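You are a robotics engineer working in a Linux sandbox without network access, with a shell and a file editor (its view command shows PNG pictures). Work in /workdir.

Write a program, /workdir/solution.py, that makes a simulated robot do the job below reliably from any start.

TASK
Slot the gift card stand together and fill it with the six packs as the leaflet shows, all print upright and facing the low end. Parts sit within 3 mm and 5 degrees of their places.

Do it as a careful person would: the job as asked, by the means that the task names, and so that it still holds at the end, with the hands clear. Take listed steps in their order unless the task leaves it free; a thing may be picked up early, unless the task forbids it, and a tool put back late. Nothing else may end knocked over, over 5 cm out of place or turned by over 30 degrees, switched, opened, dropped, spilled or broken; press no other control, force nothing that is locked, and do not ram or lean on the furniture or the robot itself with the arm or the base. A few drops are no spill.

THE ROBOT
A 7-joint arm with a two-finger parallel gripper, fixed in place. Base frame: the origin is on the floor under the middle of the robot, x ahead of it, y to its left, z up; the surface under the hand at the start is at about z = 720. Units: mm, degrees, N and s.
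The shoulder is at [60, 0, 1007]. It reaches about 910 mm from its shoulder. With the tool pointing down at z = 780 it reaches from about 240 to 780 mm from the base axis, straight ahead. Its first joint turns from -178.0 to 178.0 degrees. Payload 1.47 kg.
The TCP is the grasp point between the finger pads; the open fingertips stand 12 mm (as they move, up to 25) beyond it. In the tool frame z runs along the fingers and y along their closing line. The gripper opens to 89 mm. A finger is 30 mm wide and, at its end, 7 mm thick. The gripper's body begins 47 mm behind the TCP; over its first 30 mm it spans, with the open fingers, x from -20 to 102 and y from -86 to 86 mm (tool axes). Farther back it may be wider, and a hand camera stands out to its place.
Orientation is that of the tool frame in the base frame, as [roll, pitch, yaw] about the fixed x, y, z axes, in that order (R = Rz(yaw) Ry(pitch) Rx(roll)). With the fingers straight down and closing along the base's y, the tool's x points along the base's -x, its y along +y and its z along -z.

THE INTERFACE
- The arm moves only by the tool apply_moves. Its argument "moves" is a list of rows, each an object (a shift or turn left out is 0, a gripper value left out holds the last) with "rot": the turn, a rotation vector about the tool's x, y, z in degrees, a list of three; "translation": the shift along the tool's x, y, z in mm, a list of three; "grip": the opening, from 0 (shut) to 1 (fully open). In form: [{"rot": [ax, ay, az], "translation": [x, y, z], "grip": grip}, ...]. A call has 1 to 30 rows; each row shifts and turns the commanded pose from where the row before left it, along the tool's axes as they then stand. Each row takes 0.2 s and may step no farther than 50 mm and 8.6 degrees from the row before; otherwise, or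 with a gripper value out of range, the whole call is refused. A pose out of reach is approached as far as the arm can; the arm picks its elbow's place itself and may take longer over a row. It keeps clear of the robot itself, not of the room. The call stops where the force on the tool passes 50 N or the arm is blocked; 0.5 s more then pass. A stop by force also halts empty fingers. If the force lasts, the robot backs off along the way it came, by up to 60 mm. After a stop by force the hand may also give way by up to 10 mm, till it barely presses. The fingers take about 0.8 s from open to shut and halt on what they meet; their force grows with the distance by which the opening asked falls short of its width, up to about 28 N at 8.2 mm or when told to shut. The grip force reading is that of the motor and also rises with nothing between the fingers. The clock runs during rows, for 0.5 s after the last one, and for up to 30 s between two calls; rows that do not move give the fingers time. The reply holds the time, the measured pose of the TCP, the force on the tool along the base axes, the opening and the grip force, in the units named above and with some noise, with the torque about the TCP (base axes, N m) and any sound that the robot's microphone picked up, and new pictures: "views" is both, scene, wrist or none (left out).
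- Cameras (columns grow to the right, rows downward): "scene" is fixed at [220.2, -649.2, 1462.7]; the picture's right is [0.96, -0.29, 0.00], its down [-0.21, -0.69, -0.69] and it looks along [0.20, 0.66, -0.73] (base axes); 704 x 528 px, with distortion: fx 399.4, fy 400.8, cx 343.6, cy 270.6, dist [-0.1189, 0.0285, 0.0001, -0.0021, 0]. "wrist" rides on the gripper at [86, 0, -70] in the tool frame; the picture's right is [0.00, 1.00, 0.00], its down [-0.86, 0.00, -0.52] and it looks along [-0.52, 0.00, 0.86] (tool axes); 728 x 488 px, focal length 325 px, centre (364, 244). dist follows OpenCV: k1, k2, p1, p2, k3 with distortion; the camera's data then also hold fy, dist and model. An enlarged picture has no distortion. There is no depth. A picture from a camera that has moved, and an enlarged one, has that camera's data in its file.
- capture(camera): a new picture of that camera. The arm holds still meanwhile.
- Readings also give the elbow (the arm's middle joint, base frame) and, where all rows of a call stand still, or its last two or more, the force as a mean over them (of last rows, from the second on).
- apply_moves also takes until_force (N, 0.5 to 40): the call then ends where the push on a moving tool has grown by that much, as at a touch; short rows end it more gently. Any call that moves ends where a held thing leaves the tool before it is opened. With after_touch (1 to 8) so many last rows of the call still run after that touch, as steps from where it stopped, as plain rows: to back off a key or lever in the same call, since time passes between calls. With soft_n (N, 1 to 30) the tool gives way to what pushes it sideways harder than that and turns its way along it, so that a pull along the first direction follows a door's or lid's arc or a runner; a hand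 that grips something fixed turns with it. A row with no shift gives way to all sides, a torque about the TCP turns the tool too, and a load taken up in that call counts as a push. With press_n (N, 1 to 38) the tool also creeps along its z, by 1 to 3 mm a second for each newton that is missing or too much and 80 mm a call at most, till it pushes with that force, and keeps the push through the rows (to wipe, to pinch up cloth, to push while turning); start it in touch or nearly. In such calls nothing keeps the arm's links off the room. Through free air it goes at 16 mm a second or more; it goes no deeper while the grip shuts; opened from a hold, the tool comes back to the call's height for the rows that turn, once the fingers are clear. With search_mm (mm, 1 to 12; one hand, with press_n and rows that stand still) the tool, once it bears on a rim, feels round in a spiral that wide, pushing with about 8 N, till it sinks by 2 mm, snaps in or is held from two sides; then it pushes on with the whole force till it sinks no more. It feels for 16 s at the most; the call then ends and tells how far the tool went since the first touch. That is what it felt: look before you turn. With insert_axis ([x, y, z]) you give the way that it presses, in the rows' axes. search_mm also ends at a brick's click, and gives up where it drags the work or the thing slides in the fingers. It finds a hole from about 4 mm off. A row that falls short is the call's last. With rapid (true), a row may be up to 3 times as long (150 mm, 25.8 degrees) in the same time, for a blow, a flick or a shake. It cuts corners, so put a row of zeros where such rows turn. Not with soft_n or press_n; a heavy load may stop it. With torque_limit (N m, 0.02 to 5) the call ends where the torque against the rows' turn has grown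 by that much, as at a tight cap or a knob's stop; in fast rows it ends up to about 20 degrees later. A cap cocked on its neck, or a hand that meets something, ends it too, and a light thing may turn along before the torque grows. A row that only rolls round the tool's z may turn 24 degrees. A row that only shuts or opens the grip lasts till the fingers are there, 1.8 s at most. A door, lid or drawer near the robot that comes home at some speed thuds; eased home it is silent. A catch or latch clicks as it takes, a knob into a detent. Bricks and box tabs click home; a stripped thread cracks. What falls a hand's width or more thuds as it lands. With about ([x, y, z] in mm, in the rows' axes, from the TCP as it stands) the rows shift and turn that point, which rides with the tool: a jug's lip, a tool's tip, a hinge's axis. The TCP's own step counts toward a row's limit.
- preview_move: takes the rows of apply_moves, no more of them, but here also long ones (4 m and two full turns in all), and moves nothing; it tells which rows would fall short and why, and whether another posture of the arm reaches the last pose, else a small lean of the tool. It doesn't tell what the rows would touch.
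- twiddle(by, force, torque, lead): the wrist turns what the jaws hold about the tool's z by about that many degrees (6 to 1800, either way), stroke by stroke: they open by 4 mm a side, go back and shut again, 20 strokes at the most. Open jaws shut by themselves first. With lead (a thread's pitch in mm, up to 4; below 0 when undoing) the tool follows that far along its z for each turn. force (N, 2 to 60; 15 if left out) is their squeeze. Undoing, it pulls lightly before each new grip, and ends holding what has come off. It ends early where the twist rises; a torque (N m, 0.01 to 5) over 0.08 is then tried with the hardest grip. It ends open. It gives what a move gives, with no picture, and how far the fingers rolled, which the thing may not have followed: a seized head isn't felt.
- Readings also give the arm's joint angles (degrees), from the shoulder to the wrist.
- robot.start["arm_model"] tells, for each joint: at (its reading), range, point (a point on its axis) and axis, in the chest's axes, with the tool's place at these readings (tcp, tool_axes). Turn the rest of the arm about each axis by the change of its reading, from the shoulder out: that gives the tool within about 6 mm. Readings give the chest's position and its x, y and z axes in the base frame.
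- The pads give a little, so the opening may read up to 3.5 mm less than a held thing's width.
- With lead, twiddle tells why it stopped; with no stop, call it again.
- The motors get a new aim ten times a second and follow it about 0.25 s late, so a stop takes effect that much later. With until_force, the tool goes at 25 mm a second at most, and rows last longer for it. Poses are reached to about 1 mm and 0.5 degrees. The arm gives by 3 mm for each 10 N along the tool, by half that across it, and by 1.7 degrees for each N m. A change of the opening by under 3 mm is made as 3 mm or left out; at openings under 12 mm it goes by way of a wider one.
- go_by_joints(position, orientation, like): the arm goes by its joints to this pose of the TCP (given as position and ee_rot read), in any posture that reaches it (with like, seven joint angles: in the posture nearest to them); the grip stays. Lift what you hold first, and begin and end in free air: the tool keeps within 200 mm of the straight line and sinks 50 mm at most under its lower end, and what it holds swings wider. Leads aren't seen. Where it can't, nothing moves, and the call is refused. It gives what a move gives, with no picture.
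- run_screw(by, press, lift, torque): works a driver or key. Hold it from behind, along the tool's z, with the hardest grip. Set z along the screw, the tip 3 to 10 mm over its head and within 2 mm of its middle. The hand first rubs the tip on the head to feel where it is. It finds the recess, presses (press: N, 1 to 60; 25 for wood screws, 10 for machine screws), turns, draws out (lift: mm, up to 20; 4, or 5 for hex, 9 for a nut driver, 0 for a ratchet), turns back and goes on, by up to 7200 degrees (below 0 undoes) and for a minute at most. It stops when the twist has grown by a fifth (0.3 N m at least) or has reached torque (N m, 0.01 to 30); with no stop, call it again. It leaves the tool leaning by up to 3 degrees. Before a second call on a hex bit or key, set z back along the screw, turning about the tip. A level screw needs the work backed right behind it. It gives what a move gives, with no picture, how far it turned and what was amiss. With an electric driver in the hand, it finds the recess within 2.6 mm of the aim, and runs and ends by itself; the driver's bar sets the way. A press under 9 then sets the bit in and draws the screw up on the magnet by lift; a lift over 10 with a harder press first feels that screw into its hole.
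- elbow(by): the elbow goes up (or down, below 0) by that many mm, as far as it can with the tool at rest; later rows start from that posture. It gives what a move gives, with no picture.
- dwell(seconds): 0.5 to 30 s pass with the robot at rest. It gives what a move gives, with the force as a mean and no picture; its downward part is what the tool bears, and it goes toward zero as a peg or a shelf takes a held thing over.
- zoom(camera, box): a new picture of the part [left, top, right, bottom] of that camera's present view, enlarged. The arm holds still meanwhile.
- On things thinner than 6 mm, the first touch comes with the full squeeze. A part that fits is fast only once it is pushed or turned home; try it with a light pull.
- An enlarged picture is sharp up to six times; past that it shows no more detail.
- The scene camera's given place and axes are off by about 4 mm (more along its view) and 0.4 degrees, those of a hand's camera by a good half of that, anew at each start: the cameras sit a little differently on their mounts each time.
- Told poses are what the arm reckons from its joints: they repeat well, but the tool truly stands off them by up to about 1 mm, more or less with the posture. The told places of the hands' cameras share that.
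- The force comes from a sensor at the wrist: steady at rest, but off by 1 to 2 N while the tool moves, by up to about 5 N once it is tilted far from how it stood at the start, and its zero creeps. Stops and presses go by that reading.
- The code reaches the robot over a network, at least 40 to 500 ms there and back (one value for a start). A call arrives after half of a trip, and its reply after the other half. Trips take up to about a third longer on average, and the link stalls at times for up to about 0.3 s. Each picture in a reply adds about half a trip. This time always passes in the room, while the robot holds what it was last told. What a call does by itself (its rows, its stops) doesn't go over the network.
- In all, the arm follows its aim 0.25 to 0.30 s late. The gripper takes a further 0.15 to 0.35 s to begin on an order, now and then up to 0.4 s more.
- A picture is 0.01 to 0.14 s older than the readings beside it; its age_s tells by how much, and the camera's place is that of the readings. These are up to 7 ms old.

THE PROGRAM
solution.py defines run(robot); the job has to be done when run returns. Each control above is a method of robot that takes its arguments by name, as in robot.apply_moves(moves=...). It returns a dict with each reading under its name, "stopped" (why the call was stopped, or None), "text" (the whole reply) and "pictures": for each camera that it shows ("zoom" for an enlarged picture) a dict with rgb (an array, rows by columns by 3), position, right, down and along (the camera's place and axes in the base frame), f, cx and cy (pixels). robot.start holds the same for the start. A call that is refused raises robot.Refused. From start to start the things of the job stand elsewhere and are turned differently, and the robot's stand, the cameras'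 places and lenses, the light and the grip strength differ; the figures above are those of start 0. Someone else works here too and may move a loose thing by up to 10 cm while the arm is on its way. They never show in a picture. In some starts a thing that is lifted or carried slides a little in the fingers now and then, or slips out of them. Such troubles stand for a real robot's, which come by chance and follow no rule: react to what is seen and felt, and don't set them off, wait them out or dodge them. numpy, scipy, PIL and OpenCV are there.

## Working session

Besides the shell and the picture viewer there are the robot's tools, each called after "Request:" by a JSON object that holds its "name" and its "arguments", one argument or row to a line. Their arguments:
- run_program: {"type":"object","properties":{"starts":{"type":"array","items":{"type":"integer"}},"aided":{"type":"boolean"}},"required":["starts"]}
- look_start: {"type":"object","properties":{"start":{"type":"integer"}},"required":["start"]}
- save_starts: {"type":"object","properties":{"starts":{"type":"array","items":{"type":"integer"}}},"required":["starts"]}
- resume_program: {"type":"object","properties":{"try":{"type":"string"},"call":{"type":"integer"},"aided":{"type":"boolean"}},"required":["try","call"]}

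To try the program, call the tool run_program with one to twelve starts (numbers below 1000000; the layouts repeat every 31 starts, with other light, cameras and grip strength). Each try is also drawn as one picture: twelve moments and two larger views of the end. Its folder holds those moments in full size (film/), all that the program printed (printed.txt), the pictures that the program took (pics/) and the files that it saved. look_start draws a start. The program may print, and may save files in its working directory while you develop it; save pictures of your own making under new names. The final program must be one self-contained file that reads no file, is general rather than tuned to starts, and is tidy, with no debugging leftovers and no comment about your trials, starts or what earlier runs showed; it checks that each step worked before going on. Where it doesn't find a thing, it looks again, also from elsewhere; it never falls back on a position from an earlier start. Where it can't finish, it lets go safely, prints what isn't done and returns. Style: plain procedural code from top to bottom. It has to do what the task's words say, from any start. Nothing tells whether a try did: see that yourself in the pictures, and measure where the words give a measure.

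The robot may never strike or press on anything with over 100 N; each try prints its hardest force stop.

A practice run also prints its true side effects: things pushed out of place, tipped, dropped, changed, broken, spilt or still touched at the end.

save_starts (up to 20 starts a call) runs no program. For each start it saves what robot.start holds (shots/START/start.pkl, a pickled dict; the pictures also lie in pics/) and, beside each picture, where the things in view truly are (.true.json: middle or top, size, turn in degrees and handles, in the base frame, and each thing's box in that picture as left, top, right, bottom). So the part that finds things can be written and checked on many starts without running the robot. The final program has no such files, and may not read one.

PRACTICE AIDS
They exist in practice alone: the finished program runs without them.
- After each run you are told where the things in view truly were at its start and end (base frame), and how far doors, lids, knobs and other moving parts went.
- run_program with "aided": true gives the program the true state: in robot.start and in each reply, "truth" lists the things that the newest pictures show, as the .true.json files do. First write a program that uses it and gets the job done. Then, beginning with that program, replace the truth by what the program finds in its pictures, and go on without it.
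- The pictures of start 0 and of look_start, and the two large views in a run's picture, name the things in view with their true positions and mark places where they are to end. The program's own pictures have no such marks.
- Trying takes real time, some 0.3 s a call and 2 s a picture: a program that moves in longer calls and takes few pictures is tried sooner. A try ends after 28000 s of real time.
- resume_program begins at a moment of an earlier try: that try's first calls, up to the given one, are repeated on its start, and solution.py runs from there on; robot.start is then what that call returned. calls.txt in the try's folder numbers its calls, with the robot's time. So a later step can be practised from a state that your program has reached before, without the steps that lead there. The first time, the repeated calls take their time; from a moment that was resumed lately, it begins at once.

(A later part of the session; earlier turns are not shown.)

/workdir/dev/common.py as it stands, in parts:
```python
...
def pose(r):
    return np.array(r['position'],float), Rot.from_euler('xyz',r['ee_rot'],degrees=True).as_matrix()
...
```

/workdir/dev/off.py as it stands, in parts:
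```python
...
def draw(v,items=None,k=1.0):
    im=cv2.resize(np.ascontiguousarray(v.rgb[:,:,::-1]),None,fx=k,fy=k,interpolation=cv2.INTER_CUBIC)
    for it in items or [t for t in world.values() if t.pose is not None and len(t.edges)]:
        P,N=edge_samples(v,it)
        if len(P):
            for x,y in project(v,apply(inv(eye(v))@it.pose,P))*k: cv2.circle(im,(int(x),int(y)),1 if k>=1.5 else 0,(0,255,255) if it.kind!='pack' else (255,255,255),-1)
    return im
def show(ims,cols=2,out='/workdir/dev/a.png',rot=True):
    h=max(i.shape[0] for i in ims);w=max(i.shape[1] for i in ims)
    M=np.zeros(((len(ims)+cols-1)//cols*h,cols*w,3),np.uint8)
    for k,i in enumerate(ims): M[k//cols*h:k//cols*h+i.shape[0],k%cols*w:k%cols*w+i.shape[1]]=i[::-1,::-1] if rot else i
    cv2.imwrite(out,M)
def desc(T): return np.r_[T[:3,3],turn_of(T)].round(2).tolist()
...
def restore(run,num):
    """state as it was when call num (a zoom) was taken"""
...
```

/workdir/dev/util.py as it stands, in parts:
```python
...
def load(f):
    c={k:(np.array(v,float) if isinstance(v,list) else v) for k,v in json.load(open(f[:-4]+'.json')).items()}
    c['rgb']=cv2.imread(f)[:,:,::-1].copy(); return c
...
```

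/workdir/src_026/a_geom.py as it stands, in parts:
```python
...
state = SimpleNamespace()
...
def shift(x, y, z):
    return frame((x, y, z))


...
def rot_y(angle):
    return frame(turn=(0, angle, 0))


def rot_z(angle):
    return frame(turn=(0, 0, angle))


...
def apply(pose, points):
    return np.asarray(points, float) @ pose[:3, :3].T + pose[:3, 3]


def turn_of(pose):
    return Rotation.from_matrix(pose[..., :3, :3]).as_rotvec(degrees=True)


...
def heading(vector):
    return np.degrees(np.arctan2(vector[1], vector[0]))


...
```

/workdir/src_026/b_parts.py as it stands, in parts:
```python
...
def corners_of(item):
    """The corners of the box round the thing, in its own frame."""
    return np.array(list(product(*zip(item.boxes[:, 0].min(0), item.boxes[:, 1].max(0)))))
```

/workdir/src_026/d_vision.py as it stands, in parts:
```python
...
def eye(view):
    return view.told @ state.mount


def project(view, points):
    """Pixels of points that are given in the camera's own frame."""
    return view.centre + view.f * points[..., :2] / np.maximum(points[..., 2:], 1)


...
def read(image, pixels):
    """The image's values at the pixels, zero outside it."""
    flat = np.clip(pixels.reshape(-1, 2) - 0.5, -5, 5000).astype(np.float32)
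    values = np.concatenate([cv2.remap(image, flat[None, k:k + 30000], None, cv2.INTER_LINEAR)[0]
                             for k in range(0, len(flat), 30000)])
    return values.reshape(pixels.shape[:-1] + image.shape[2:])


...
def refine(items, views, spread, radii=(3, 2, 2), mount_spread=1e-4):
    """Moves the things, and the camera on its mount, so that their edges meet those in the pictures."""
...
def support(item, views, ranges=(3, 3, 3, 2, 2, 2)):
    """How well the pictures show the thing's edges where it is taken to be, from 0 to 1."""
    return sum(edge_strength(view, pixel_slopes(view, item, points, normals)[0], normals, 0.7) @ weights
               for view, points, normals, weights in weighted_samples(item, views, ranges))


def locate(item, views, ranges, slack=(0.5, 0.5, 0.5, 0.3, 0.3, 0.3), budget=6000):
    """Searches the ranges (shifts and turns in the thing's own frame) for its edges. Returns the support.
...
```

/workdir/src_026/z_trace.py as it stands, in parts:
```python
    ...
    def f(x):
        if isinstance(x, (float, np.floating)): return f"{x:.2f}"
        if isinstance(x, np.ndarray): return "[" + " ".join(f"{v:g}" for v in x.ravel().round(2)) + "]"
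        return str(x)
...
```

View /workdir/dev/a.png

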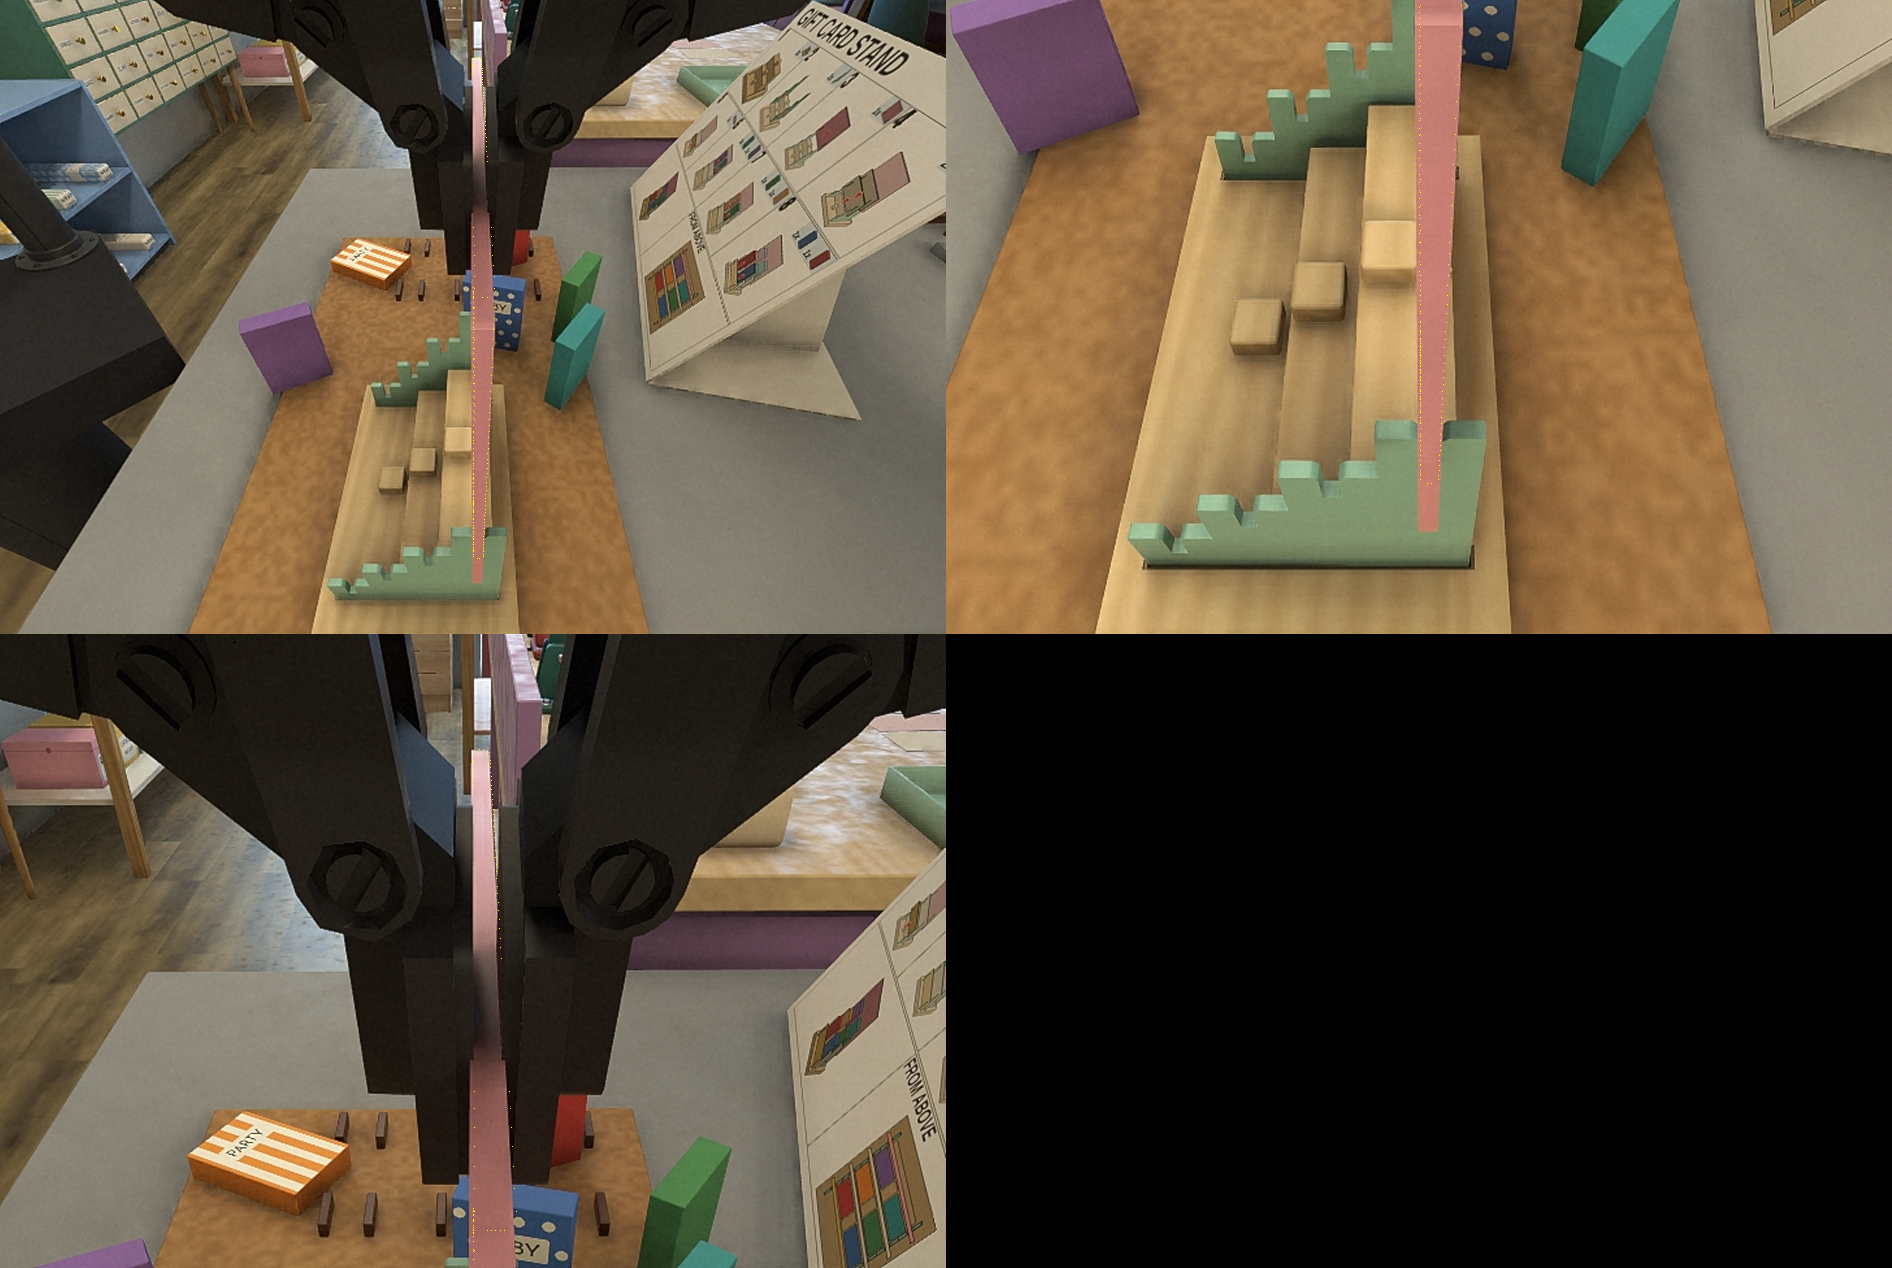

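```bash
cd /workdir/dev; cat > h2.py <<'EOF'
from off import *
run='026_start52'
vs=[restore(run,n) for n in (151,152,153)]
it=state.held; p0=it.pose.copy()
t=[t for t in vs[0].truth if 'header' in t['name']][0]
c=apply(p0,corners_of(it).mean(0)); d=np.array(t['centre'])-c
print('in tool',state.tool[:3,:3].T@d,'own',p0[:3,:3].T@d)
it.pose=shift(*d)@p0
print(support(it,vs))
refine([it],vs,(1,.35,1,.35,.3,.35)); print(support(it,vs),support(it,vs,(8,0,8,0,7,0)),desc(inv(p0)@it.pose))
show([draw(v,[it],1.3) for v in vs],2)
for r in ((8,0,8,0,7,0),(4,0,20,0,25,0),(20,0,20,0,0,0),(20,0,20,0,8,0),(20,0,20,0,25,0)):
    it.pose=p0.copy(); t0=time.time(); cl=locate(it,vs,r,(0,.35,0,.35,0,.35),20000); print(r,cl,support(it,vs),desc(inv(p0@shift(*it.pivot))@it.pose@shift(*it.pivot)),time.time()-t0)
EOF
python3 h2.py
```

```text
in tool [10.4865064  -0.09603142 14.88045348] own [  6.27257307   0.0960315  -17.08945696]
0.30657161565052615
0.6723838142963157 0.5118310113296853 [6.45, -1.01, -15.35, -0.08, 0.0, 0.24]
(8, 0, 8, 0, 7, 0) 0.5721607339470971 0.6430318149363665 [-2.65, -0.24, -5.44, -0.32, -5.28, 0.31] 0.9024817943572998
(4, 0, 20, 0, 25, 0) 0.40436371088002504 0.5859253473860176 [1.66, -0.22, -0.22, -0.27, -1.01, 0.12] 0.750739336013794
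(20, 0, 20, 0, 0, 0) 0.6836884115144516 0.7312855058856601 [5.6, -0.63, -15.46, -0.09, 0.0, 0.26] 0.6015307903289795
(20, 0, 20, 0, 8, 0) 0.5552699305889099 0.6420668076724811 [2.25, -0.61, -2.37, -0.13, -6.16, 0.31] 0.8335952758789062
(20, 0, 20, 0, 25, 0) 0.45417881040357955 0.6230692478326959 [4.46, -0.31, 1.17, -0.03, -1.22, -0.17] 1.024660348892212
```

```bash
cd /workdir/dev; cat > h3.py <<'EOF'
"""collect hold checks of sides/header with truth"""
from off import *
cases=[]
for d in sorted(glob.glob('/workdir/runs/02[2-6]*')):
    run=os.path.basename(d)
    if not os.path.exists(d+'/shots.pkl'): continue
    shots=pickle.load(open(d+'/shots.pkl','rb')); keys=sorted(shots)
    for n in keys:
        s=shots[n]
        if not s['held'] or n-1 in shots and shots[n-1]['held'] and np.allclose(shots[n-1]['tool'],s['tool'],atol=1e-6): continue
        nm=s['held'][0]; it=SimpleNamespace(**s['world'][nm])
        if it.kind not in('side','header') or n+1 not in shots or n+2 not in shots: continue
        c=apply(it.pose,corners_of(it).mean(0))
        ts=[t for t in s['truth'] or [] if it.kind in t['name']]
        if not ts: continue
        t=min(ts,key=lambda t:norm(t['centre']-c)); dd=np.array(t['centre'])-c
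        est=np.degrees(np.arccos(min(1,it.pose[2,2])))
        cases.append((run,n,it.kind,it.pose[:3,:3].T@dd,t['tilt'],est))
        if norm(dd)>2.5 or abs(est-t['tilt'])>2: print(run,n,nm,'own',(it.pose[:3,:3].T@dd).round(1),'tool',(s['tool'][:3,:3].T@dd).round(1),'tilt',t['tilt'],round(est,1))
print(len(cases)); pickle.dump(cases,open('/tmp/holdcases.pkl','wb'))
EOF
python3 h3.py
```

```text
022_start1 109 header own [ 1.5  0.  -5.7] tool [ 3.  -0.   5.1] tilt 3 0.1
022_start11 110 header own [-1.7  0.9 -2. ] tool [-1.1 -0.8  2.4] tilt 0 0.2
022_start12 50 left side own [-1.7 -0.2  2.1] tool [ 1.7 -0.2 -2.1] tilt 4 1.3
022_start12 76 right side own [ -1.   -0.1 -16.5] tool [ 1.1 -0.1 16.5] tilt 0 0.4
022_start2 69 right side own [-1.4  0.5 -2.4] tool [1.4 0.5 2.4] tilt 0 0.2
022_start24 105 right side own [-0.4 -1.2 -2.5] tool [ 0.4 -1.2  2.5] tilt 0 0.2
022_start24 124 header own [-1.  -0.3 -3.5] tool [-0.1  0.3  3.7] tilt 1 0.1
022_start24 139 header own [-0.7 -0.4 -3.1] tool [0.2 0.4 3.1] tilt 0 0.1
022_start4 42 left side own [-0.7  0.3 -3.7] tool [0.7 0.3 3.7] tilt 3 0.2
022_start4 97 header own [ 3.   0.3 -3.8] tool [ 3.9 -0.3  2.9] tilt 2 0.1
022_start4 101 header own [-0.4 -1.1 -3.3] tool [0.6 1.1 3.2] tilt 0 0.0
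022_start6 135 header own [ 0.1  1.  -2.3] tool [ 0.7 -1.1  2.2] tilt 1 0.2
022_start6 150 header own [-0.5  0.9 -3.6] tool [ 0.4 -0.9  3.6] tilt 0 0.4
022_start8 91 header own [-2.9  0.2 -1.3] tool [-2.4 -0.2  2. ] tilt 0 0.1
022_start8 95 header own [-2.3  0.7 -1.9] tool [-1.7 -0.7  2.5] tilt 0 0.2
022_start8 110 header own [-2.   0.5 -2.1] tool [-1.4 -0.6  2.5] tilt 0 0.2
023_start24 107 left side own [ 1.1 -0.1 -5.2] tool [-1.1 -0.1  5.2] tilt 4 0.2
023_start24 158 header own [ 0.5 -0.  -5.7] tool [1.9 0.  5.4] tilt 4 0.0
023_start24 177 header own [-0.4  0.  -2.6] tool [ 0.5 -0.   2.6] tilt 0 0.3
024_start1 51 left side own [ 1.1 -0.2 -4.4] tool [-1.1 -0.2  4.4] tilt 4 0.0
024_start1 79 right side own [  0.9  -0.5 -26.7] tool [-0.9 -0.5 26.7] tilt 0 0.4
024_start1 83 right side own [ 1.1  0.9 -8.7] tool [-1.6  0.9  8.6] tilt 3 0.5
024_start1 108 header own [  1.6  -0.6 -11.6] tool [ 4.5  0.6 10.8] tilt 0 0.1
024_start14 61 left side own [-1.4 -0.5 -2.1] tool [ 1.3 -0.5  2.1] tilt 0 0.1
024_start23 127 header own [ 1.2 -0.6 -2.8] tool [1.9 0.6 2.4] tilt 2 0.1
024_start24 86 left side own [  3.2   0.6 -21.4] tool [-3.1  0.6 21.4] tilt 2 0.0
024_start24 90 left side own [  7.   -1.1 -18.4] tool [-4.8 -1.3 19.1] tilt 6 0.2
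024_start24 97 left side own [ 1.   0.2 -6. ] tool [-1.   0.2  6. ] tilt 2 0.9
024_start29 94 right side own [-1.8  1.3 -1.7] tool [1.9 1.2 1.7] tilt 2 2.5
025_start17 84 left side own [ 2.6 -0.3 -5.6] tool [-2.6 -0.3  5.6] tilt 4 0.4
025_start17 88 left side own [-0.2 -2.3 -1.2] tool [ 0.1 -2.3  1.2] tilt 0 0.2
025_start19 129 header own [ 2.1  0.6 -1.7] tool [ 2.4 -0.6  1.1] tilt 0 0.2
025_start27 90 right side own [-1.5 -1.6  3. ] tool [ 1.5 -1.6 -3. ] tilt 2 0.3
025_start30 61 left side own [-2.2  0.7 -1.6] tool [2.2 0.7 1.6] tilt 0 0.1
025_start30 506 left side own [-1.4 -0.1 -2.2] tool [ 1.4 -0.1  2.2] tilt 0 0.3
026_start17 116 header own [ 1.4  0.5 -3. ] tool [ 2.1 -0.5  2.5] tilt 0 0.3
026_start30 53 left side own [-1.5 -0.5 -2. ] tool [ 1.5 -0.5  2. ] tilt 0 0.4
026_start30 63 left side own [-2.1  0.6 -1.7] tool [2.1 0.6 1.7] tilt 0 0.2
026_start30 93 right side own [-2.8  0.7 -1.4] tool [2.8 0.7 1.4] tilt 0 0.4
026_start30 117 header own [-0.7 -1.3 -2.3] tool [-0.1  1.3  2.4] tilt 0 0.5
026_start30 132 header own [-0.8 -1.1 -2.7] tool [-0.   1.1  2.8] tilt 0 0.2
026_start34 62 left side own [-1.6  0.9  2.5] tool [ 1.6  1.  -2.5] tilt 5 1.0
026_start47 51 left side own [-1.9 -0.2 -1.6] tool [ 1.9 -0.2  1.6] tilt 0 0.4
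026_start47 113 left side own [-1.7 -0.5 -2.4] tool [ 1.7 -0.5  2.4] tilt 0 0.1
026_start51 62 left side own [-1.1 -1.2  2.7] tool [ 1.1 -1.2 -2.7] tilt 1 0.3
026_start52 75 left side own [ 2.  -0.8 -4.5] tool [-2.  -0.8  4.5] tilt 4 0.1
026_start52 81 left side own [-1.7 -0.4  0.2] tool [ 1.7 -0.4 -0.1] tilt 4 0.7
026_start52 151 header own [  6.3   0.1 -17.1] tool [10.5 -0.1 14.9] tilt 0 0.2
026_start52 155 header own [ 3.2  0.8 -7.4] tool [ 5.5 -0.8  5.9] tilt 5 0.2
026_start52 181 header own [ 3.3  0.3 -7.7] tool [ 5.7 -0.3  6.1] tilt 5 0.3
026_start52 185 header own [ 2.9  0.3 -7.5] tool [ 5.2 -0.3  6.1] tilt 5 0.3
026_start52 191 header own [ 3.2  1.1 -6.5] tool [ 5.2 -1.   5. ] tilt 5 0.2
367
```

```bash
cd /workdir/dev; cat > h4.py <<'EOF'
"""reference poses for the hold cases, started from the truth"""
from off import *
cases=pickle.load(open('/tmp/holdcases.pkl','rb')); out=[]
rng=np.random.default_rng(0)
part=int(sys.argv[1])
for k,(run,n,kind,own,tilt,est) in enumerate(cases):
    big=norm(own)>4 or abs(tilt-est)>2.5
    if not big and k%5 or k%2!=part: continue
    vs=[restore(run,m) for m in (n+2,n+1,n)][::-1]
    it=state.held; p0=it.pose.copy(); mid=corners_of(it).mean(0)
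    fits=[]
    for sign in ((1,-1) if tilt>1 else (0,)):
        c=apply(p0,mid+own)
        it.pose=shift(*c)@rot_z(heading(p0[:3,0]))@rot_y(sign*tilt)@shift(*-mid)
        refine([it],vs,(0.3,.35,0.3,.35,.2,.35)); refine([it],vs,(1,.35,1,.35,.5,.35))
        fits.append((support(it,vs,(8,0,8,0,7,0)),support(it,vs),it.pose))
    s,s2,ref=max(fits,key=lambda f:f[0])
    out.append((run,n,kind,ref))
    print(run,n,kind,round(float(s),2),round(float(s2),2),'ref-prior',desc(inv(p0@shift(*it.pivot))@ref@shift(*it.pivot)),'ref-truth',(apply(inv(p0)@ref,mid)-mid-own).round(1),flush=True)
pickle.dump(out,open(f'/tmp/holdref{part}.pkl','wb'))
EOF
export OMP_NUM_THREADS=1; (python3 h4.py 0 > /tmp/h40.txt & python3 h4.py 1 > /tmp/h41.txt; wait); cat /tmp/h40.txt /tmp/h41.txt | sort -k3,3 -k4,4n | sed 's/, /,/g' | cut -c1-130
```

```text
025_start19 110 header 0.39 0.54 ref-prior [-0.31,0.69,0.41,0.13,-0.5,-0.64] ref-truth [-0.5  0.8  1.4]
026_start52 155 header 0.54 0.63 ref-prior [6.92,-0.22,-10.8,0.02,5.23,0.02] ref-truth [-0.7 -1.   0.6]
024_start24 148 header 0.58 0.74 ref-prior [1.06,0.05,0.07,0.01,0.03,-0.02] ref-truth [0.9 0.  1.4]
023_start24 162 header 0.59 0.75 ref-prior [-0.07,-0.12,-0.51,0.05,-0.02,-0.05] ref-truth [0.3 0.1 1.8]
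026_start52 151 header 0.64 0.76 ref-prior [5.83,-0.49,-16.31,0.03,0.39,-0.03] ref-truth [-0.8 -0.5  1.1]
022_start24 124 header 0.65 0.76 ref-prior [0.36,0.21,-0.77,-0.03,0.12,-0.03] ref-truth [1.3 0.5 2.9]
023_start24 158 header 0.65 0.74 ref-prior [-1.81,0.24,-2.12,-0.1,-3.84,-0.37] ref-truth [1.3 0.4 1. ]
026_start52 185 header 0.65 0.71 ref-prior [6.77,-0.35,-10.46,0.07,4.96,-0.03] ref-truth [-0.3 -0.6  0.8]
026_start52 181 header 0.66 0.74 ref-prior [6.87,-0.07,-10.01,0.19,4.83,-0.21] ref-truth [-0.6 -0.1  1.4]
022_start1 109 header 0.7 0.74 ref-prior [-2.13,-0.61,-2.08,-0.08,-3.2,-0.47] ref-truth [-0.7 -0.4  1.4]
025_start15 127 header 0.7 0.77 ref-prior [0.04,-0.27,-0.15,-0.08,-0.06,0.11] ref-truth [ 0.9 -1.7  0.9]
026_start51 115 header 0.7 0.76 ref-prior [1.46,0.09,0.78,0.03,-0.21,0.0] ref-truth [-0.4  0.2  0.5]
024_start4 112 header 0.71 0.77 ref-prior [0.66,0.34,-0.58,0.02,0.28,-0.03] ref-truth [0.2 1.  0.3]
025_start21 113 header 0.71 0.75 ref-prior [0.62,0.13,0.39,0.01,0.2,0.05] ref-truth [0.5 0.8 0.7]
022_start4 97 header 0.72 0.77 ref-prior [1.37,1.06,0.17,-0.12,-2.05,-0.06] ref-truth [0.2 0.7 2.6]
024_start23 127 header 0.72 0.76 ref-prior [-0.65,-1.09,-0.88,-0.11,-1.95,-0.19] ref-truth [-0.1 -0.4  0.5]
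024_start29 120 header 0.72 0.75 ref-prior [0.9,0.39,0.2,0.06,0.13,0.08] ref-truth [0.9 0.4 1.3]
026_start31 112 header 0.72 0.77 ref-prior [-1.2,-0.45,0.14,-0.0,0.01,0.1] ref-truth [-0.3 -1.2  1. ]
022_start2 94 header 0.74 0.74 ref-prior [1.52,0.56,0.32,0.11,0.1,0.17] ref-truth [0.4 0.2 1.9]
023_start4 113 header 0.75 0.81 ref-prior [0.54,-0.32,0.04,-0.01,0.16,-0.01] ref-truth [0.2 0.8 1.1]
025_start30 555 header 0.75 0.82 ref-prior [-0.03,0.15,0.44,-0.03,-0.05,-0.02] ref-truth [0.6 0.9 1.1]
024_start1 108 header 0.76 0.76 ref-prior [1.11,-0.71,-10.89,-0.05,-0.15,-0.26] ref-truth [-0.4  0.   0.6]
026_start36 113 header 0.76 0.76 ref-prior [-0.1,0.35,0.15,0.01,0.03,-0.13] ref-truth [0.2 0.6 0.3]
026_start49 134 header 0.76 0.72 ref-prior [-0.02,-0.46,-0.6,-0.15,0.02,-0.17] ref-truth [ 1.3 -0.2  1.2]
026_start52 191 header 0.76 0.75 ref-prior [7.38,0.11,-8.96,0.17,4.59,-0.17] ref-truth [ 0.3 -0.7  1. ]
022_start4 116 header 0.77 0.84 ref-prior [0.43,0.06,-0.3,0.08,0.19,0.07] ref-truth [-0.   1.1  1.1]
023_start1 108 header 0.78 0.78 ref-prior [-0.8,-0.61,-0.0,-0.11,0.0,-0.46] ref-truth [-0.4  0.   0.6]
026_start38 117 header 0.78 0.79 ref-prior [-0.04,0.17,-0.6,0.09,0.02,0.0] ref-truth [-0.3 -0.6  1.3]
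025_start22 146 header 0.79 0.84 ref-prior [1.43,-0.0,-0.31,-0.02,0.17,0.09] ref-truth [ 0.2 -0.5  1. ]
022_start11 91 header 0.8 0.8 ref-prior [0.42,-0.31,0.63,0.03,0.21,0.3] ref-truth [ 1.1 -0.1  1.8]
023_start4 69 side 0.2 0.37 ref-prior [-1.49,-0.01,-0.82,1.01,0.27,-0.03] ref-truth [-0.3  0.   0.4]
025_start17 84 side 0.24 0.17 ref-prior [1.34,-0.36,-3.92,-0.43,-3.15,-0.52] ref-truth [ 0.4 -0.   0.1]
024_start14 90 side 0.28 0.32 ref-prior [-0.72,-0.94,0.2,0.64,2.33,0.29] ref-truth [-0.2  0.3  0.3]
025_start28 51 side 0.28 0.15 ref-prior [0.62,-1.01,-0.19,-0.21,-0.03,-0.07] ref-truth [ 0.1 -0.4  0.1]
026_start30 93 side 0.28 0.33 ref-prior [-2.15,0.7,-1.78,-0.65,0.2,0.34] ref-truth [ 0.5 -0.5 -0.3]
022_start4 70 side 0.3 0.59 ref-prior [-0.65,-0.13,-0.71,0.14,-0.13,-0.1] ref-truth [ 0.1 -0.1 -0.1]
024_start29 79 side 0.3 0.41 ref-prior [-0.51,0.2,-0.86,-0.28,-0.16,0.53] ref-truth [ 0.2 -0.7  0.2]
022_start1 94 side 0.32 0.41 ref-prior [-0.57,-1.26,-1.95,0.6,-0.56,-0.72] ref-truth [ 0.7  0.3 -1. ]
025_start16 84 side 0.32 0.44 ref-prior [-1.52,0.74,-1.59,-0.6,0.07,0.25] ref-truth [-0.1 -0.9 -0.5]
024_start1 51 side 0.33 0.61 ref-prior [3.15,-0.11,-6.43,-0.12,4.31,-0.23] ref-truth [-0.1  0.2  0.3]
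026_start30 53 side 0.33 0.58 ref-prior [-1.28,-0.9,-1.56,0.04,-0.12,-0.06] ref-truth [ 0.3 -0.3  0.4]
022_start12 86 side 0.34 0.6 ref-prior [-1.23,-0.01,-1.05,-0.02,0.34,-0.05] ref-truth [-0.5  0.3  0.2]
026_start47 123 side 0.34 0.62 ref-prior [-1.26,0.14,-1.68,0.03,0.55,-0.15] ref-truth [ 0.3  0.7 -0.1]
022_start4 42 side 0.36 0.62 ref-prior [0.56,-0.28,-4.69,0.07,3.26,-0.13] ref-truth [-0.4 -0.5  0.7]
025_start30 55 side 0.36 0.61 ref-prior [-1.03,-0.25,-1.92,0.01,-0.02,-0.02] ref-truth [ 0.6 -0.4 -0.2]
022_start1 57 side 0.37 0.63 ref-prior [-1.06,0.47,-1.54,-0.03,0.21,-0.19] ref-truth [-0.   0.8 -0.3]
022_start2 47 side 0.37 0.6 ref-prior [-0.99,-0.11,-1.3,-0.08,-0.11,-0.04] ref-truth [-0.3 -1.2  0.6]
024_start14 51 side 0.37 0.66 ref-prior [-0.25,0.65,-1.29,-0.04,-0.31,0.38] ref-truth [ 0.5  0.7 -0.4]
024_start24 90 side 0.37 0.62 ref-prior [9.71,-0.0,-21.09,0.33,5.63,0.54] ref-truth [-0.2  1.   0.5]
026_start36 57 side 0.37 0.63 ref-prior [-1.27,-0.05,-0.12,-0.18,0.1,-0.06] ref-truth [-0.4 -1.   0.5]
025_start17 154 side 0.38 0.24 ref-prior [0.86,-0.78,-1.07,0.17,0.73,0.05] ref-truth [-0.3  0.5  0.5]
023_start24 107 side 0.39 0.63 ref-prior [2.97,0.9,-7.6,-0.06,4.32,-0.48] ref-truth [-0.3  1.2 -0.1]
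025_start30 506 side 0.39 0.58 ref-prior [-1.08,-0.29,-2.77,-0.14,0.32,0.09] ref-truth [ 0.2 -0.3 -0.4]
026_start34 62 side 0.42 0.42 ref-prior [0.74,1.3,-0.27,-0.91,4.52,0.64] ref-truth [ 0.1 -0.4 -0.4]
025_start28 89 side 0.44 0.35 ref-prior [0.99,-1.14,-2.04,0.78,0.78,-0.33] ref-truth [ 1.   0.7 -0.6]
026_start47 82 side 0.46 0.65 ref-prior [-0.29,0.67,-2.15,-0.24,-0.24,-0.09] ref-truth [ 0.8  1.1 -0.9]
026_start52 259 side 0.46 0.48 ref-prior [0.77,-1.16,-2.11,0.86,0.53,-0.72] ref-truth [0.1 0.1 0.2]
025_start15 79 side 0.47 0.48 ref-prior [0.59,0.21,-0.03,0.76,-0.61,-0.25] ref-truth [-0.4  1.2 -0.3]
026_start52 81 side 0.47 0.68 ref-prior [0.64,0.23,-2.11,0.03,3.66,-0.09] ref-truth [ 0.5  0.7 -0.4]
025_start19 55 side 0.48 0.68 ref-prior [0.49,-0.08,-2.45,-0.22,0.28,-0.35] ref-truth [ 0.8  0.6 -0.7]
025_start26 106 side 0.49 0.69 ref-prior [-1.12,-0.29,0.82,0.18,0.46,0.16] ref-truth [-0.2  0.3  0.7]
026_start52 125 side 0.49 0.5 ref-prior [0.65,-0.86,-0.92,1.1,0.3,-0.17] ref-truth [0.1 0.4 0.2]
022_start11 43 side 0.5 0.49 ref-prior [1.12,1.22,-1.4,-0.56,0.31,0.41] ref-truth [ 1.  -0.8 -0.5]
022_start24 79 side 0.5 0.67 ref-prior [-0.45,-0.22,-1.7,-0.01,-0.2,0.01] ref-truth [0.3 0.2 0.4]
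025_start25 102 side 0.5 0.71 ref-prior [-0.36,-0.02,0.25,-0.02,0.76,-0.1] ref-truth [0.3 0.6 0.3]
026_start49 78 side 0.5 0.69 ref-prior [0.48,0.29,-2.56,-0.21,0.04,0.06] ref-truth [ 0.5 -1.2 -0.5]
023_start1 61 side 0.52 0.72 ref-prior [0.47,-0.39,-1.24,-0.06,0.07,-0.13] ref-truth [ 0.6  0.4 -0.2]
026_start52 85 side 0.55 0.7 ref-prior [0.13,-0.55,-1.52,-0.21,0.26,-0.07] ref-truth [ 0.7  0.5 -0.1]
024_start4 61 side 0.57 0.73 ref-prior [-1.24,-0.34,0.59,0.01,0.76,-0.06] ref-truth [ 0.1 -0.2  0.8]
024_start24 86 side 0.6 0.73 ref-prior [2.99,1.15,-20.14,-0.13,-1.56,-0.02] ref-truth [0.6 0.5 0.4]
026_start31 57 side 0.65 0.76 ref-prior [0.06,-0.02,0.28,0.31,0.03,0.23] ref-truth [-0.3  0.7  0.7]
024_start1 79 side 0.67 0.78 ref-prior [1.56,-0.26,-26.58,-0.17,0.05,-0.23] ref-truth [0.7 0.3 0.1]
025_start26 68 side 0.67 0.77 ref-prior [0.26,0.77,0.16,-0.1,-0.0,0.15] ref-truth [0.3 0.2 0.3]
025_start22 98 side 0.68 0.75 ref-prior [-0.02,0.44,-0.17,0.3,-0.06,0.42] ref-truth [-0.7  1.1  0.5]
026_start52 75 side 0.68 0.78 ref-prior [-0.54,0.13,-1.75,0.03,-3.76,0.13] ref-truth [-0.5  0.9  0.9]
024_start24 97 side 0.69 0.67 ref-prior [2.11,0.17,-6.69,0.31,1.64,-0.72] ref-truth [0.3 0.5 0.2]
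023_start24 117 side 0.7 0.79 ref-prior [-0.26,0.15,-0.91,-0.0,0.22,0.01] ref-truth [0.2 0.5 0.8]
026_start38 63 side 0.7 0.8 ref-prior [0.19,-0.16,-0.88,-0.09,1.22,-0.09] ref-truth [ 0.3 -0.1  0.7]
022_start12 50 side 0.71 0.75 ref-prior [0.93,-0.58,0.23,-0.43,4.05,-1.0] ref-truth [ 0.7 -0.1  0.3]
022_start8 75 side 0.71 0.79 ref-prior [-0.11,0.25,0.03,0.11,-0.23,-0.02] ref-truth [-0.7  0.5  1. ]
025_start27 94 side 0.71 0.77 ref-prior [-0.28,0.55,-0.37,0.49,0.17,0.59] ref-truth [0.4 1.  0.5]
024_start1 83 side 0.72 0.8 ref-prior [3.14,0.96,-9.46,-0.09,3.22,0.12] ref-truth [ 0.4 -0.1  0.9]
024_start23 74 side 0.72 0.79 ref-prior [-0.5,-0.06,0.36,-0.05,-0.02,-0.11] ref-truth [0.2 0.4 0.4]
025_start27 55 side 0.72 0.79 ref-prior [-0.12,0.24,0.37,-0.0,0.06,-0.03] ref-truth [0.8 0.4 0. ]
022_start12 76 side 0.73 0.75 ref-prior [0.08,0.28,-16.41,-0.24,0.28,-0.08] ref-truth [1.  0.3 0.2]
022_start8 40 side 0.73 0.78 ref-prior [-0.26,0.05,0.17,-0.25,0.01,-0.33] ref-truth [-0.7  0.9  0.9]
026_start34 103 side 0.73 0.81 ref-prior [-0.11,0.19,-0.5,-0.18,-0.03,-0.11] ref-truth [-0.1 -0.1  0.6]
022_start6 110 side 0.74 0.8 ref-prior [0.18,-0.06,-0.57,0.09,0.33,0.02] ref-truth [0.6 0.3 0.5]
026_start17 86 side 0.74 0.8 ref-prior [0.18,0.12,0.09,0.43,0.02,0.43] ref-truth [-0.6  1.1  0.7]
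025_start21 61 side 0.75 0.81 ref-prior [-0.23,0.2,-0.7,-0.04,0.1,0.01] ref-truth [ 0.8 -0.9 -0.3]
026_start51 62 side 0.75 0.81 ref-prior [-0.02,-0.49,2.12,-0.01,1.04,-0.35] ref-truth [ 0.5  0.9 -0. ]
```

```bash
cd /workdir/dev; cat > h5.py <<'EOF'
"""hold fit variants against perturbed priors"""
from off import *
refs=sorted(pickle.load(open('/tmp/holdref0.pkl','rb'))+pickle.load(open('/tmp/holdref1.pkl','rb')),key=lambda r:r[:2])
exec(open('hv.py').read())
part=int(sys.argv[1]); names=sys.argv[2].split(','); every=int(sys.argv[3]); kinds=sys.argv[4] if len(sys.argv)>4 else 'side header'
res=[]
for k,(run,n,kind,ref) in enumerate([r for r in refs if r[2] in kinds][::every]):
    if k%2!=part: continue
    vs=[restore(run,m) for m in (n+2,n+1,n)][::-1]
    it=state.held; p0=it.pose.copy(); piv=it.pivot.copy(); rng=np.random.default_rng(k)
    foot=corners_of(it); foot=foot[(foot[:,2]==0)&(foot[:,1]>0)]
    # priors: as recorded, and the recorded sideways pose with the reference's in-plane pose, perturbed
    D=inv(p0)@ref; inplane=p0@shift(D[0,3],0,D[2,3])@rot_y(turn_of(D)[1])
    priors=[p0]
    for dx,dz,a in ((rng.uniform(-6,6),rng.uniform(8,18),0),(rng.uniform(-3,3),rng.uniform(3,8),rng.uniform(-7,7)),(rng.uniform(-8,8),rng.uniform(12,26),rng.uniform(-6,6))):
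        priors.append(inplane@shift(*piv)@shift(dx,0,dz)@rot_y(a)@shift(*-piv))
    for j,p in enumerate(priors):
        for nm in names:
            it.pose=p.copy(); it.pivot=apply(inv(p)@p0,piv); it.in_hand=inv(state.tool)@p; t0=time.time()
            cl=globals()['fit'+nm](it,vs)
            e=apply(inv(ref)@it.pose,foot)-foot
            res.append((nm,run,n,kind,j,abs(e[:,0]).max(),abs(e[:,2]).max(),cl,time.time()-t0))
pickle.dump(res,open(f'/tmp/h5_{part}.pkl','wb'))
EOF
cat > h6.py <<'EOF'
import pickle,numpy as np,sys
R=pickle.load(open('/tmp/h5_0.pkl','rb'))+pickle.load(open('/tmp/h5_1.pkl','rb'))
for nm in sorted({r[0] for r in R}):
  for kind in('header','side'):
    line=f'{nm} {kind}:'
    for j in range(4):
        a=np.array([r[5:] for r in R if r[0]==nm and r[3]==kind and r[4]==j])
        if len(a): line+=f'  j{j} bad {int(((a[:,0]>2.5)|(a[:,1]>3.5)).sum())}/{len(a)} t{a[:,3].mean():.1f}'
    print(line)
if len(sys.argv)>1:
    for r in R:
        if r[0]==sys.argv[1] and (r[5]>2.5 or r[6]>3.5): print(r[1:5],np.round(r[5:8],2))
    for kind in('header','side'): print(kind,'good clarity pct',np.percentile([r[7] for r in R if r[0]==sys.argv[1] and r[3]==kind and not (r[5]>2.5 or r[6]>3.5)] or [0],[0,5,25,50,90]).round(2))
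EOF
cat > hv.py <<'EOF'
def axes(item):
    across = abs(item.in_hand[1, :3]) > 0.7
    return np.r_[across, ~across], np.r_[~across, across]
def fitA(item,views):
    sideways,sliding=axes(item); sliding=sliding*(0.2,1,1,1,1,1)
    locate(item, views, sideways * (2, 2, 2, 1, 1, 1), np.zeros(6))
    before = item.pose
    for ranges, needed in (((8, 8, 8, 7, 7, 7), 0.5), ((20, 20, 20, 25, 25, 25), 0.35)):
        clarity = locate(item, views, sliding * ranges, sideways * 0.35, 20000)
        if clarity > needed: break
        item.pose = before
    return clarity
def fitB(item,views):
    sideways,sliding=axes(item)
    locate(item, views, sideways * (2, 2, 2, 1, 1, 1), np.zeros(6))
    before = item.pose; fits=[]
    for ranges in ((3,8,8,7,7,7),(10,28,28,0,0,0),(10,28,28,8,8,8),(5,20,20,25,25,25)):
        item.pose=before
        locate(item, views, sliding * ranges, sideways * 0.35, 40000)
        locate(item, views, sideways * (1,1,1,.5,.5,.5), sliding*0.5)
        fits.append((support(item,views,sliding*8)+0.03*(not fits),item.pose))
        if fits[-1][0]>0.7: break
    clarity,item.pose=max(fits,key=lambda f:f[0])
    return clarity
EOF
export OMP_NUM_THREADS=1; time (python3 h5.py 0 A,B 3 & python3 h5.py 1 A,B 3; wait); python3 h6.py B
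```

```text
A header:  j0 bad 1/10 t1.0  j1 bad 5/10 t0.8  j2 bad 3/10 t0.8  j3 bad 10/10 t0.9
A side:  j0 bad 4/21 t1.1  j1 bad 10/21 t1.6  j2 bad 6/21 t1.0  j3 bad 16/21 t1.9
B header:  j0 bad 0/10 t1.6  j1 bad 1/10 t2.5  j2 bad 2/10 t2.2  j3 bad 5/10 t3.3
B side:  j0 bad 4/21 t2.3  j1 bad 4/21 t4.1  j2 bad 4/21 t2.9  j3 bad 5/21 t4.9
('022_start4', 42, 'side', 0) [8.67 6.07 0.7 ]
('022_start4', 42, 'side', 1) [8.66 6.02 0.67]
('022_start4', 42, 'side', 2) [8.63 6.5  0.67]
('022_start4', 42, 'side', 3) [8.72 6.74 0.64]
('024_start1', 108, 'header', 3) [ 7.92 21.05  0.46]
('024_start24', 90, 'side', 0) [14.28 13.72  0.72]
('024_start24', 90, 'side', 1) [14.28 13.72  0.72]
('024_start24', 90, 'side', 2) [14.27 13.8   0.71]
('024_start24', 90, 'side', 3) [14.28 13.72  0.72]
('024_start4', 112, 'header', 3) [ 2.07 12.38  0.65]
('025_start19', 55, 'side', 3) [15.43 23.26  0.49]
('026_start49', 134, 'header', 2) [2.56 9.37 0.67]
('022_start2', 94, 'header', 3) [ 8.74 29.25  0.64]
('022_start4', 116, 'header', 1) [ 4.63 15.39  0.68]
('022_start4', 116, 'header', 2) [4.74 2.48 0.71]
('022_start4', 116, 'header', 3) [10.09 17.21  0.7 ]
('023_start24', 107, 'side', 0) [10.37  9.23  0.73]
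('023_start24', 107, 'side', 1) [10.43 10.11  0.68]
('023_start24', 107, 'side', 2) [10.43 10.11  0.68]
('023_start24', 107, 'side', 3) [9.5  7.7  0.56]
('024_start1', 51, 'side', 0) [10.46  9.94  0.74]
('024_start1', 51, 'side', 1) [10.46  9.94  0.71]
('024_start1', 51, 'side', 2) [10.46  9.94  0.71]
('024_start1', 51, 'side', 3) [10.46  9.95  0.71]
('025_start30', 555, 'header', 3) [ 1.37 12.12  0.7 ]
header good clarity pct [0.66 0.68 0.72 0.76 0.79]
side good clarity pct [0.65 0.67 0.7  0.72 0.75]
real	4m49.032s
user	9m1.814s
sys	0m2.949s
```

```bash
cd /workdir/dev; cat >> hv.py <<'EOF'
def fitC(item,views):
    sideways,sliding=axes(item)
    locate(item, views, sideways * (2, 2, 2, 1, 1, 1), np.zeros(6))
    refine([item],views,sliding*10+sideways*0.5,(9,6,6,4,4,3,2,2))
    return support(item,views,sliding*8)
def fitD(item,views):
    sideways,sliding=axes(item)
    locate(item, views, sideways * (2, 2, 2, 1, 1, 1), np.zeros(6))
    refine([item],views,sliding*10+sideways*0.5,(9,6,6,4,4,3,2,2))
    return locate(item, views, sliding * (4,6,6,4,4,4), sideways * 0.35, 20000)
EOF
export OMP_NUM_THREADS=1; time (python3 h5.py 0 C,D 1 header & python3 h5.py 1 C,D 1 header; wait); python3 h6.py D
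```

```text
C header:  j0 bad 6/30 t0.6  j1 bad 24/30 t0.4  j2 bad 13/30 t0.5  j3 bad 29/30 t0.4
C side:
D header:  j0 bad 4/30 t1.0  j1 bad 20/30 t1.0  j2 bad 7/30 t1.0  j3 bad 29/30 t0.9
D side:
('022_start1', 109, 'header', 1) [ 3.35 11.16  0.56]
('022_start1', 109, 'header', 3) [ 8.46 25.5   0.5 ]
('022_start2', 94, 'header', 1) [ 5.56 18.91  0.57]
('022_start2', 94, 'header', 3) [1.57 4.25 0.43]
('022_start4', 97, 'header', 1) [ 4.54 14.77  0.56]
('022_start4', 97, 'header', 3) [ 7.51 23.2   0.57]
('023_start1', 108, 'header', 3) [ 8.06 25.74  0.57]
('023_start24', 162, 'header', 1) [ 5.65 17.58  0.55]
('023_start24', 162, 'header', 2) [0.81 6.63 0.59]
('023_start24', 162, 'header', 3) [ 6.4  19.63  0.51]
('024_start1', 108, 'header', 3) [40.13 36.23  0.4 ]
('024_start24', 148, 'header', 1) [ 3.27 17.6   0.48]
('024_start24', 148, 'header', 3) [ 5.02 23.46  0.57]
('024_start4', 112, 'header', 3) [ 4.89 16.39  0.55]
('025_start19', 110, 'header', 1) [ 0.56 11.22  0.63]
('025_start19', 110, 'header', 3) [44.1  27.15  0.45]
('025_start22', 146, 'header', 1) [ 5.57 13.7   0.6 ]
('025_start22', 146, 'header', 3) [ 4.11 15.49  0.65]
('026_start31', 112, 'header', 1) [17.68 13.72  0.4 ]
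('026_start31', 112, 'header', 3) [ 3.17 23.    0.48]
('026_start38', 117, 'header', 3) [ 4.86 16.49  0.55]
('026_start51', 115, 'header', 3) [30.34 48.61  0.63]
('026_start52', 155, 'header', 0) [ 4.06 14.35  0.55]
('026_start52', 155, 'header', 2) [ 3.79 15.33  0.65]
('026_start52', 155, 'header', 3) [ 7.15 29.83  0.49]
('026_start52', 185, 'header', 0) [ 4.04 14.1   0.56]
('026_start52', 185, 'header', 3) [ 5.02 19.27  0.49]
('022_start11', 91, 'header', 1) [ 5.14 17.3   0.47]
('022_start11', 91, 'header', 3) [ 9.58 29.84  0.69]
('022_start24', 124, 'header', 1) [22.09 20.96  0.44]
('022_start24', 124, 'header', 2) [14.69  5.14  0.48]
('022_start24', 124, 'header', 3) [ 5.44 24.26  0.54]
('022_start4', 116, 'header', 1) [ 4.62 14.59  0.53]
('022_start4', 116, 'header', 2) [3.52 5.55 0.55]
('022_start4', 116, 'header', 3) [10.09 17.22  0.67]
('023_start24', 158, 'header', 1) [13.53 17.39  0.57]
('023_start24', 158, 'header', 3) [1.26 9.3  0.55]
('023_start4', 113, 'header', 1) [2.57 1.84 0.79]
('023_start4', 113, 'header', 2) [2.57 1.84 0.79]
('023_start4', 113, 'header', 3) [ 5.13 16.11  0.67]
('024_start23', 127, 'header', 1) [ 3.94 14.87  0.51]
('024_start23', 127, 'header', 3) [16.92 17.33  0.43]
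('024_start29', 120, 'header', 1) [ 4.17 14.32  0.6 ]
('024_start29', 120, 'header', 3) [23.09 27.36  0.53]
('025_start15', 127, 'header', 1) [ 1.86 11.43  0.65]
('025_start15', 127, 'header', 3) [ 5.81 24.61  0.58]
('025_start21', 113, 'header', 3) [ 4.52 16.04  0.49]
('025_start30', 555, 'header', 1) [ 4.76 16.48  0.57]
('025_start30', 555, 'header', 2) [3.48 1.63 0.76]
('025_start30', 555, 'header', 3) [ 6.2  22.04  0.54]
('026_start36', 113, 'header', 3) [21.49 26.65  0.63]
('026_start49', 134, 'header', 1) [1.24 4.34 0.61]
('026_start49', 134, 'header', 3) [0.98 7.33 0.67]
('026_start52', 151, 'header', 0) [11.07 18.5   0.57]
('026_start52', 151, 'header', 1) [0.52 4.3  0.75]
('026_start52', 151, 'header', 3) [11.02 18.53  0.54]
('026_start52', 191, 'header', 0) [ 3.97 13.62  0.62]
('026_start52', 191, 'header', 1) [ 4.56 15.36  0.65]
('026_start52', 191, 'header', 2) [ 4.71 17.69  0.55]
('026_start52', 191, 'header', 3) [ 4.56 15.36  0.65]
header good clarity pct [0.61 0.66 0.71 0.76 0.8 ]
side good clarity pct [0. 0. 0. 0. 0.]
real	1m30.670s
user	2m57.852s
sys	0m0.703s
```

```bash
cd /workdir/dev; cat > h7.py <<'EOF'
from off import *
refs=sorted(pickle.load(open('/tmp/holdref0.pkl','rb'))+pickle.load(open('/tmp/holdref1.pkl','rb')),key=lambda r:r[:2])
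rows=[]
for run,n,kind,ref in refs:
    if kind!='header': continue
    vs=[restore(run,m) for m in (n+2,n+1,n)][::-1]; v=vs[0]
    im=np.ascontiguousarray(v.rgb[:,334:394,::-1]); im=cv2.resize(im,None,fx=1,fy=2,interpolation=cv2.INTER_CUBIC)
    for p in apply(ref,[(90,0,0),(90,0,152),(-90,0,152),(-90,0,0)]):
        x,y=project(v,apply(inv(eye(v)),p)); cv2.line(im,(0,int(2*y)),(8,int(2*y)),(0,255,255),1)
    rows.append(im); print(run,n,apply(inv(ref),eye(v)[:3,3]).round(1),end='; ')
cv2.imwrite('a.png',np.hstack(rows))
EOF
python3 h7.py
```

```text
022_start1 109 [147.8   2.1 185.3]; 022_start11 91 [145.4   1.5 190.1]; 022_start2 94 [143.7   0.6 189.2]; 022_start24 124 [142.2  -2.  185.9]; 022_start4 97 [145.   -1.2 181.4]; 022_start4 116 [146.7  -1.1 181.5]; 023_start1 108 [144.3   2.2 187. ]; 023_start24 158 [147.9  -2.1 180.1]; 023_start24 162 [147.2  -2.1 181.5]; 023_start4 113 [144.7  -1.1 185.5]; 024_start1 108 [141.5   2.2 198.4]; 024_start23 127 [147.3   0.5 183.9]; 024_start24 148 [141.3  -2.  184.7]; 024_start29 120 [144.3   0.6 185.7]; 024_start4 112 [144.5  -1.  184.5]; 025_start15 127 [145.   -2.  184.6]; 025_start19 110 [145.8   1.9 185.9]; 025_start21 113 [139.8   0.7 185.1]; 025_start22 146 [141.2  -1.  183. ]; 025_start30 555 [143.6  -0.  189.5]; 026_start31 112 [142.7  -1.5 187.3]; 026_start36 113 [142.7   1.5 186.5]; 026_start38 117 [1.428e+02 1.000e-01 1.866e+02]; 026_start49 134 [145.4   1.8 188.9]; 026_start51 115 [ 1.449e+02 -1.000e-01  1.872e+02]; 026_start52 151 [138.7  -1.6 204. ]; 026_start52 155 [138.   -2.6 204.8]; 026_start52 181 [138.7  -2.1 203.7]; 026_start52 185 [138.7  -2.1 203.9]; 026_start52 191 [139.7  -2.1 202.5]; 
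```

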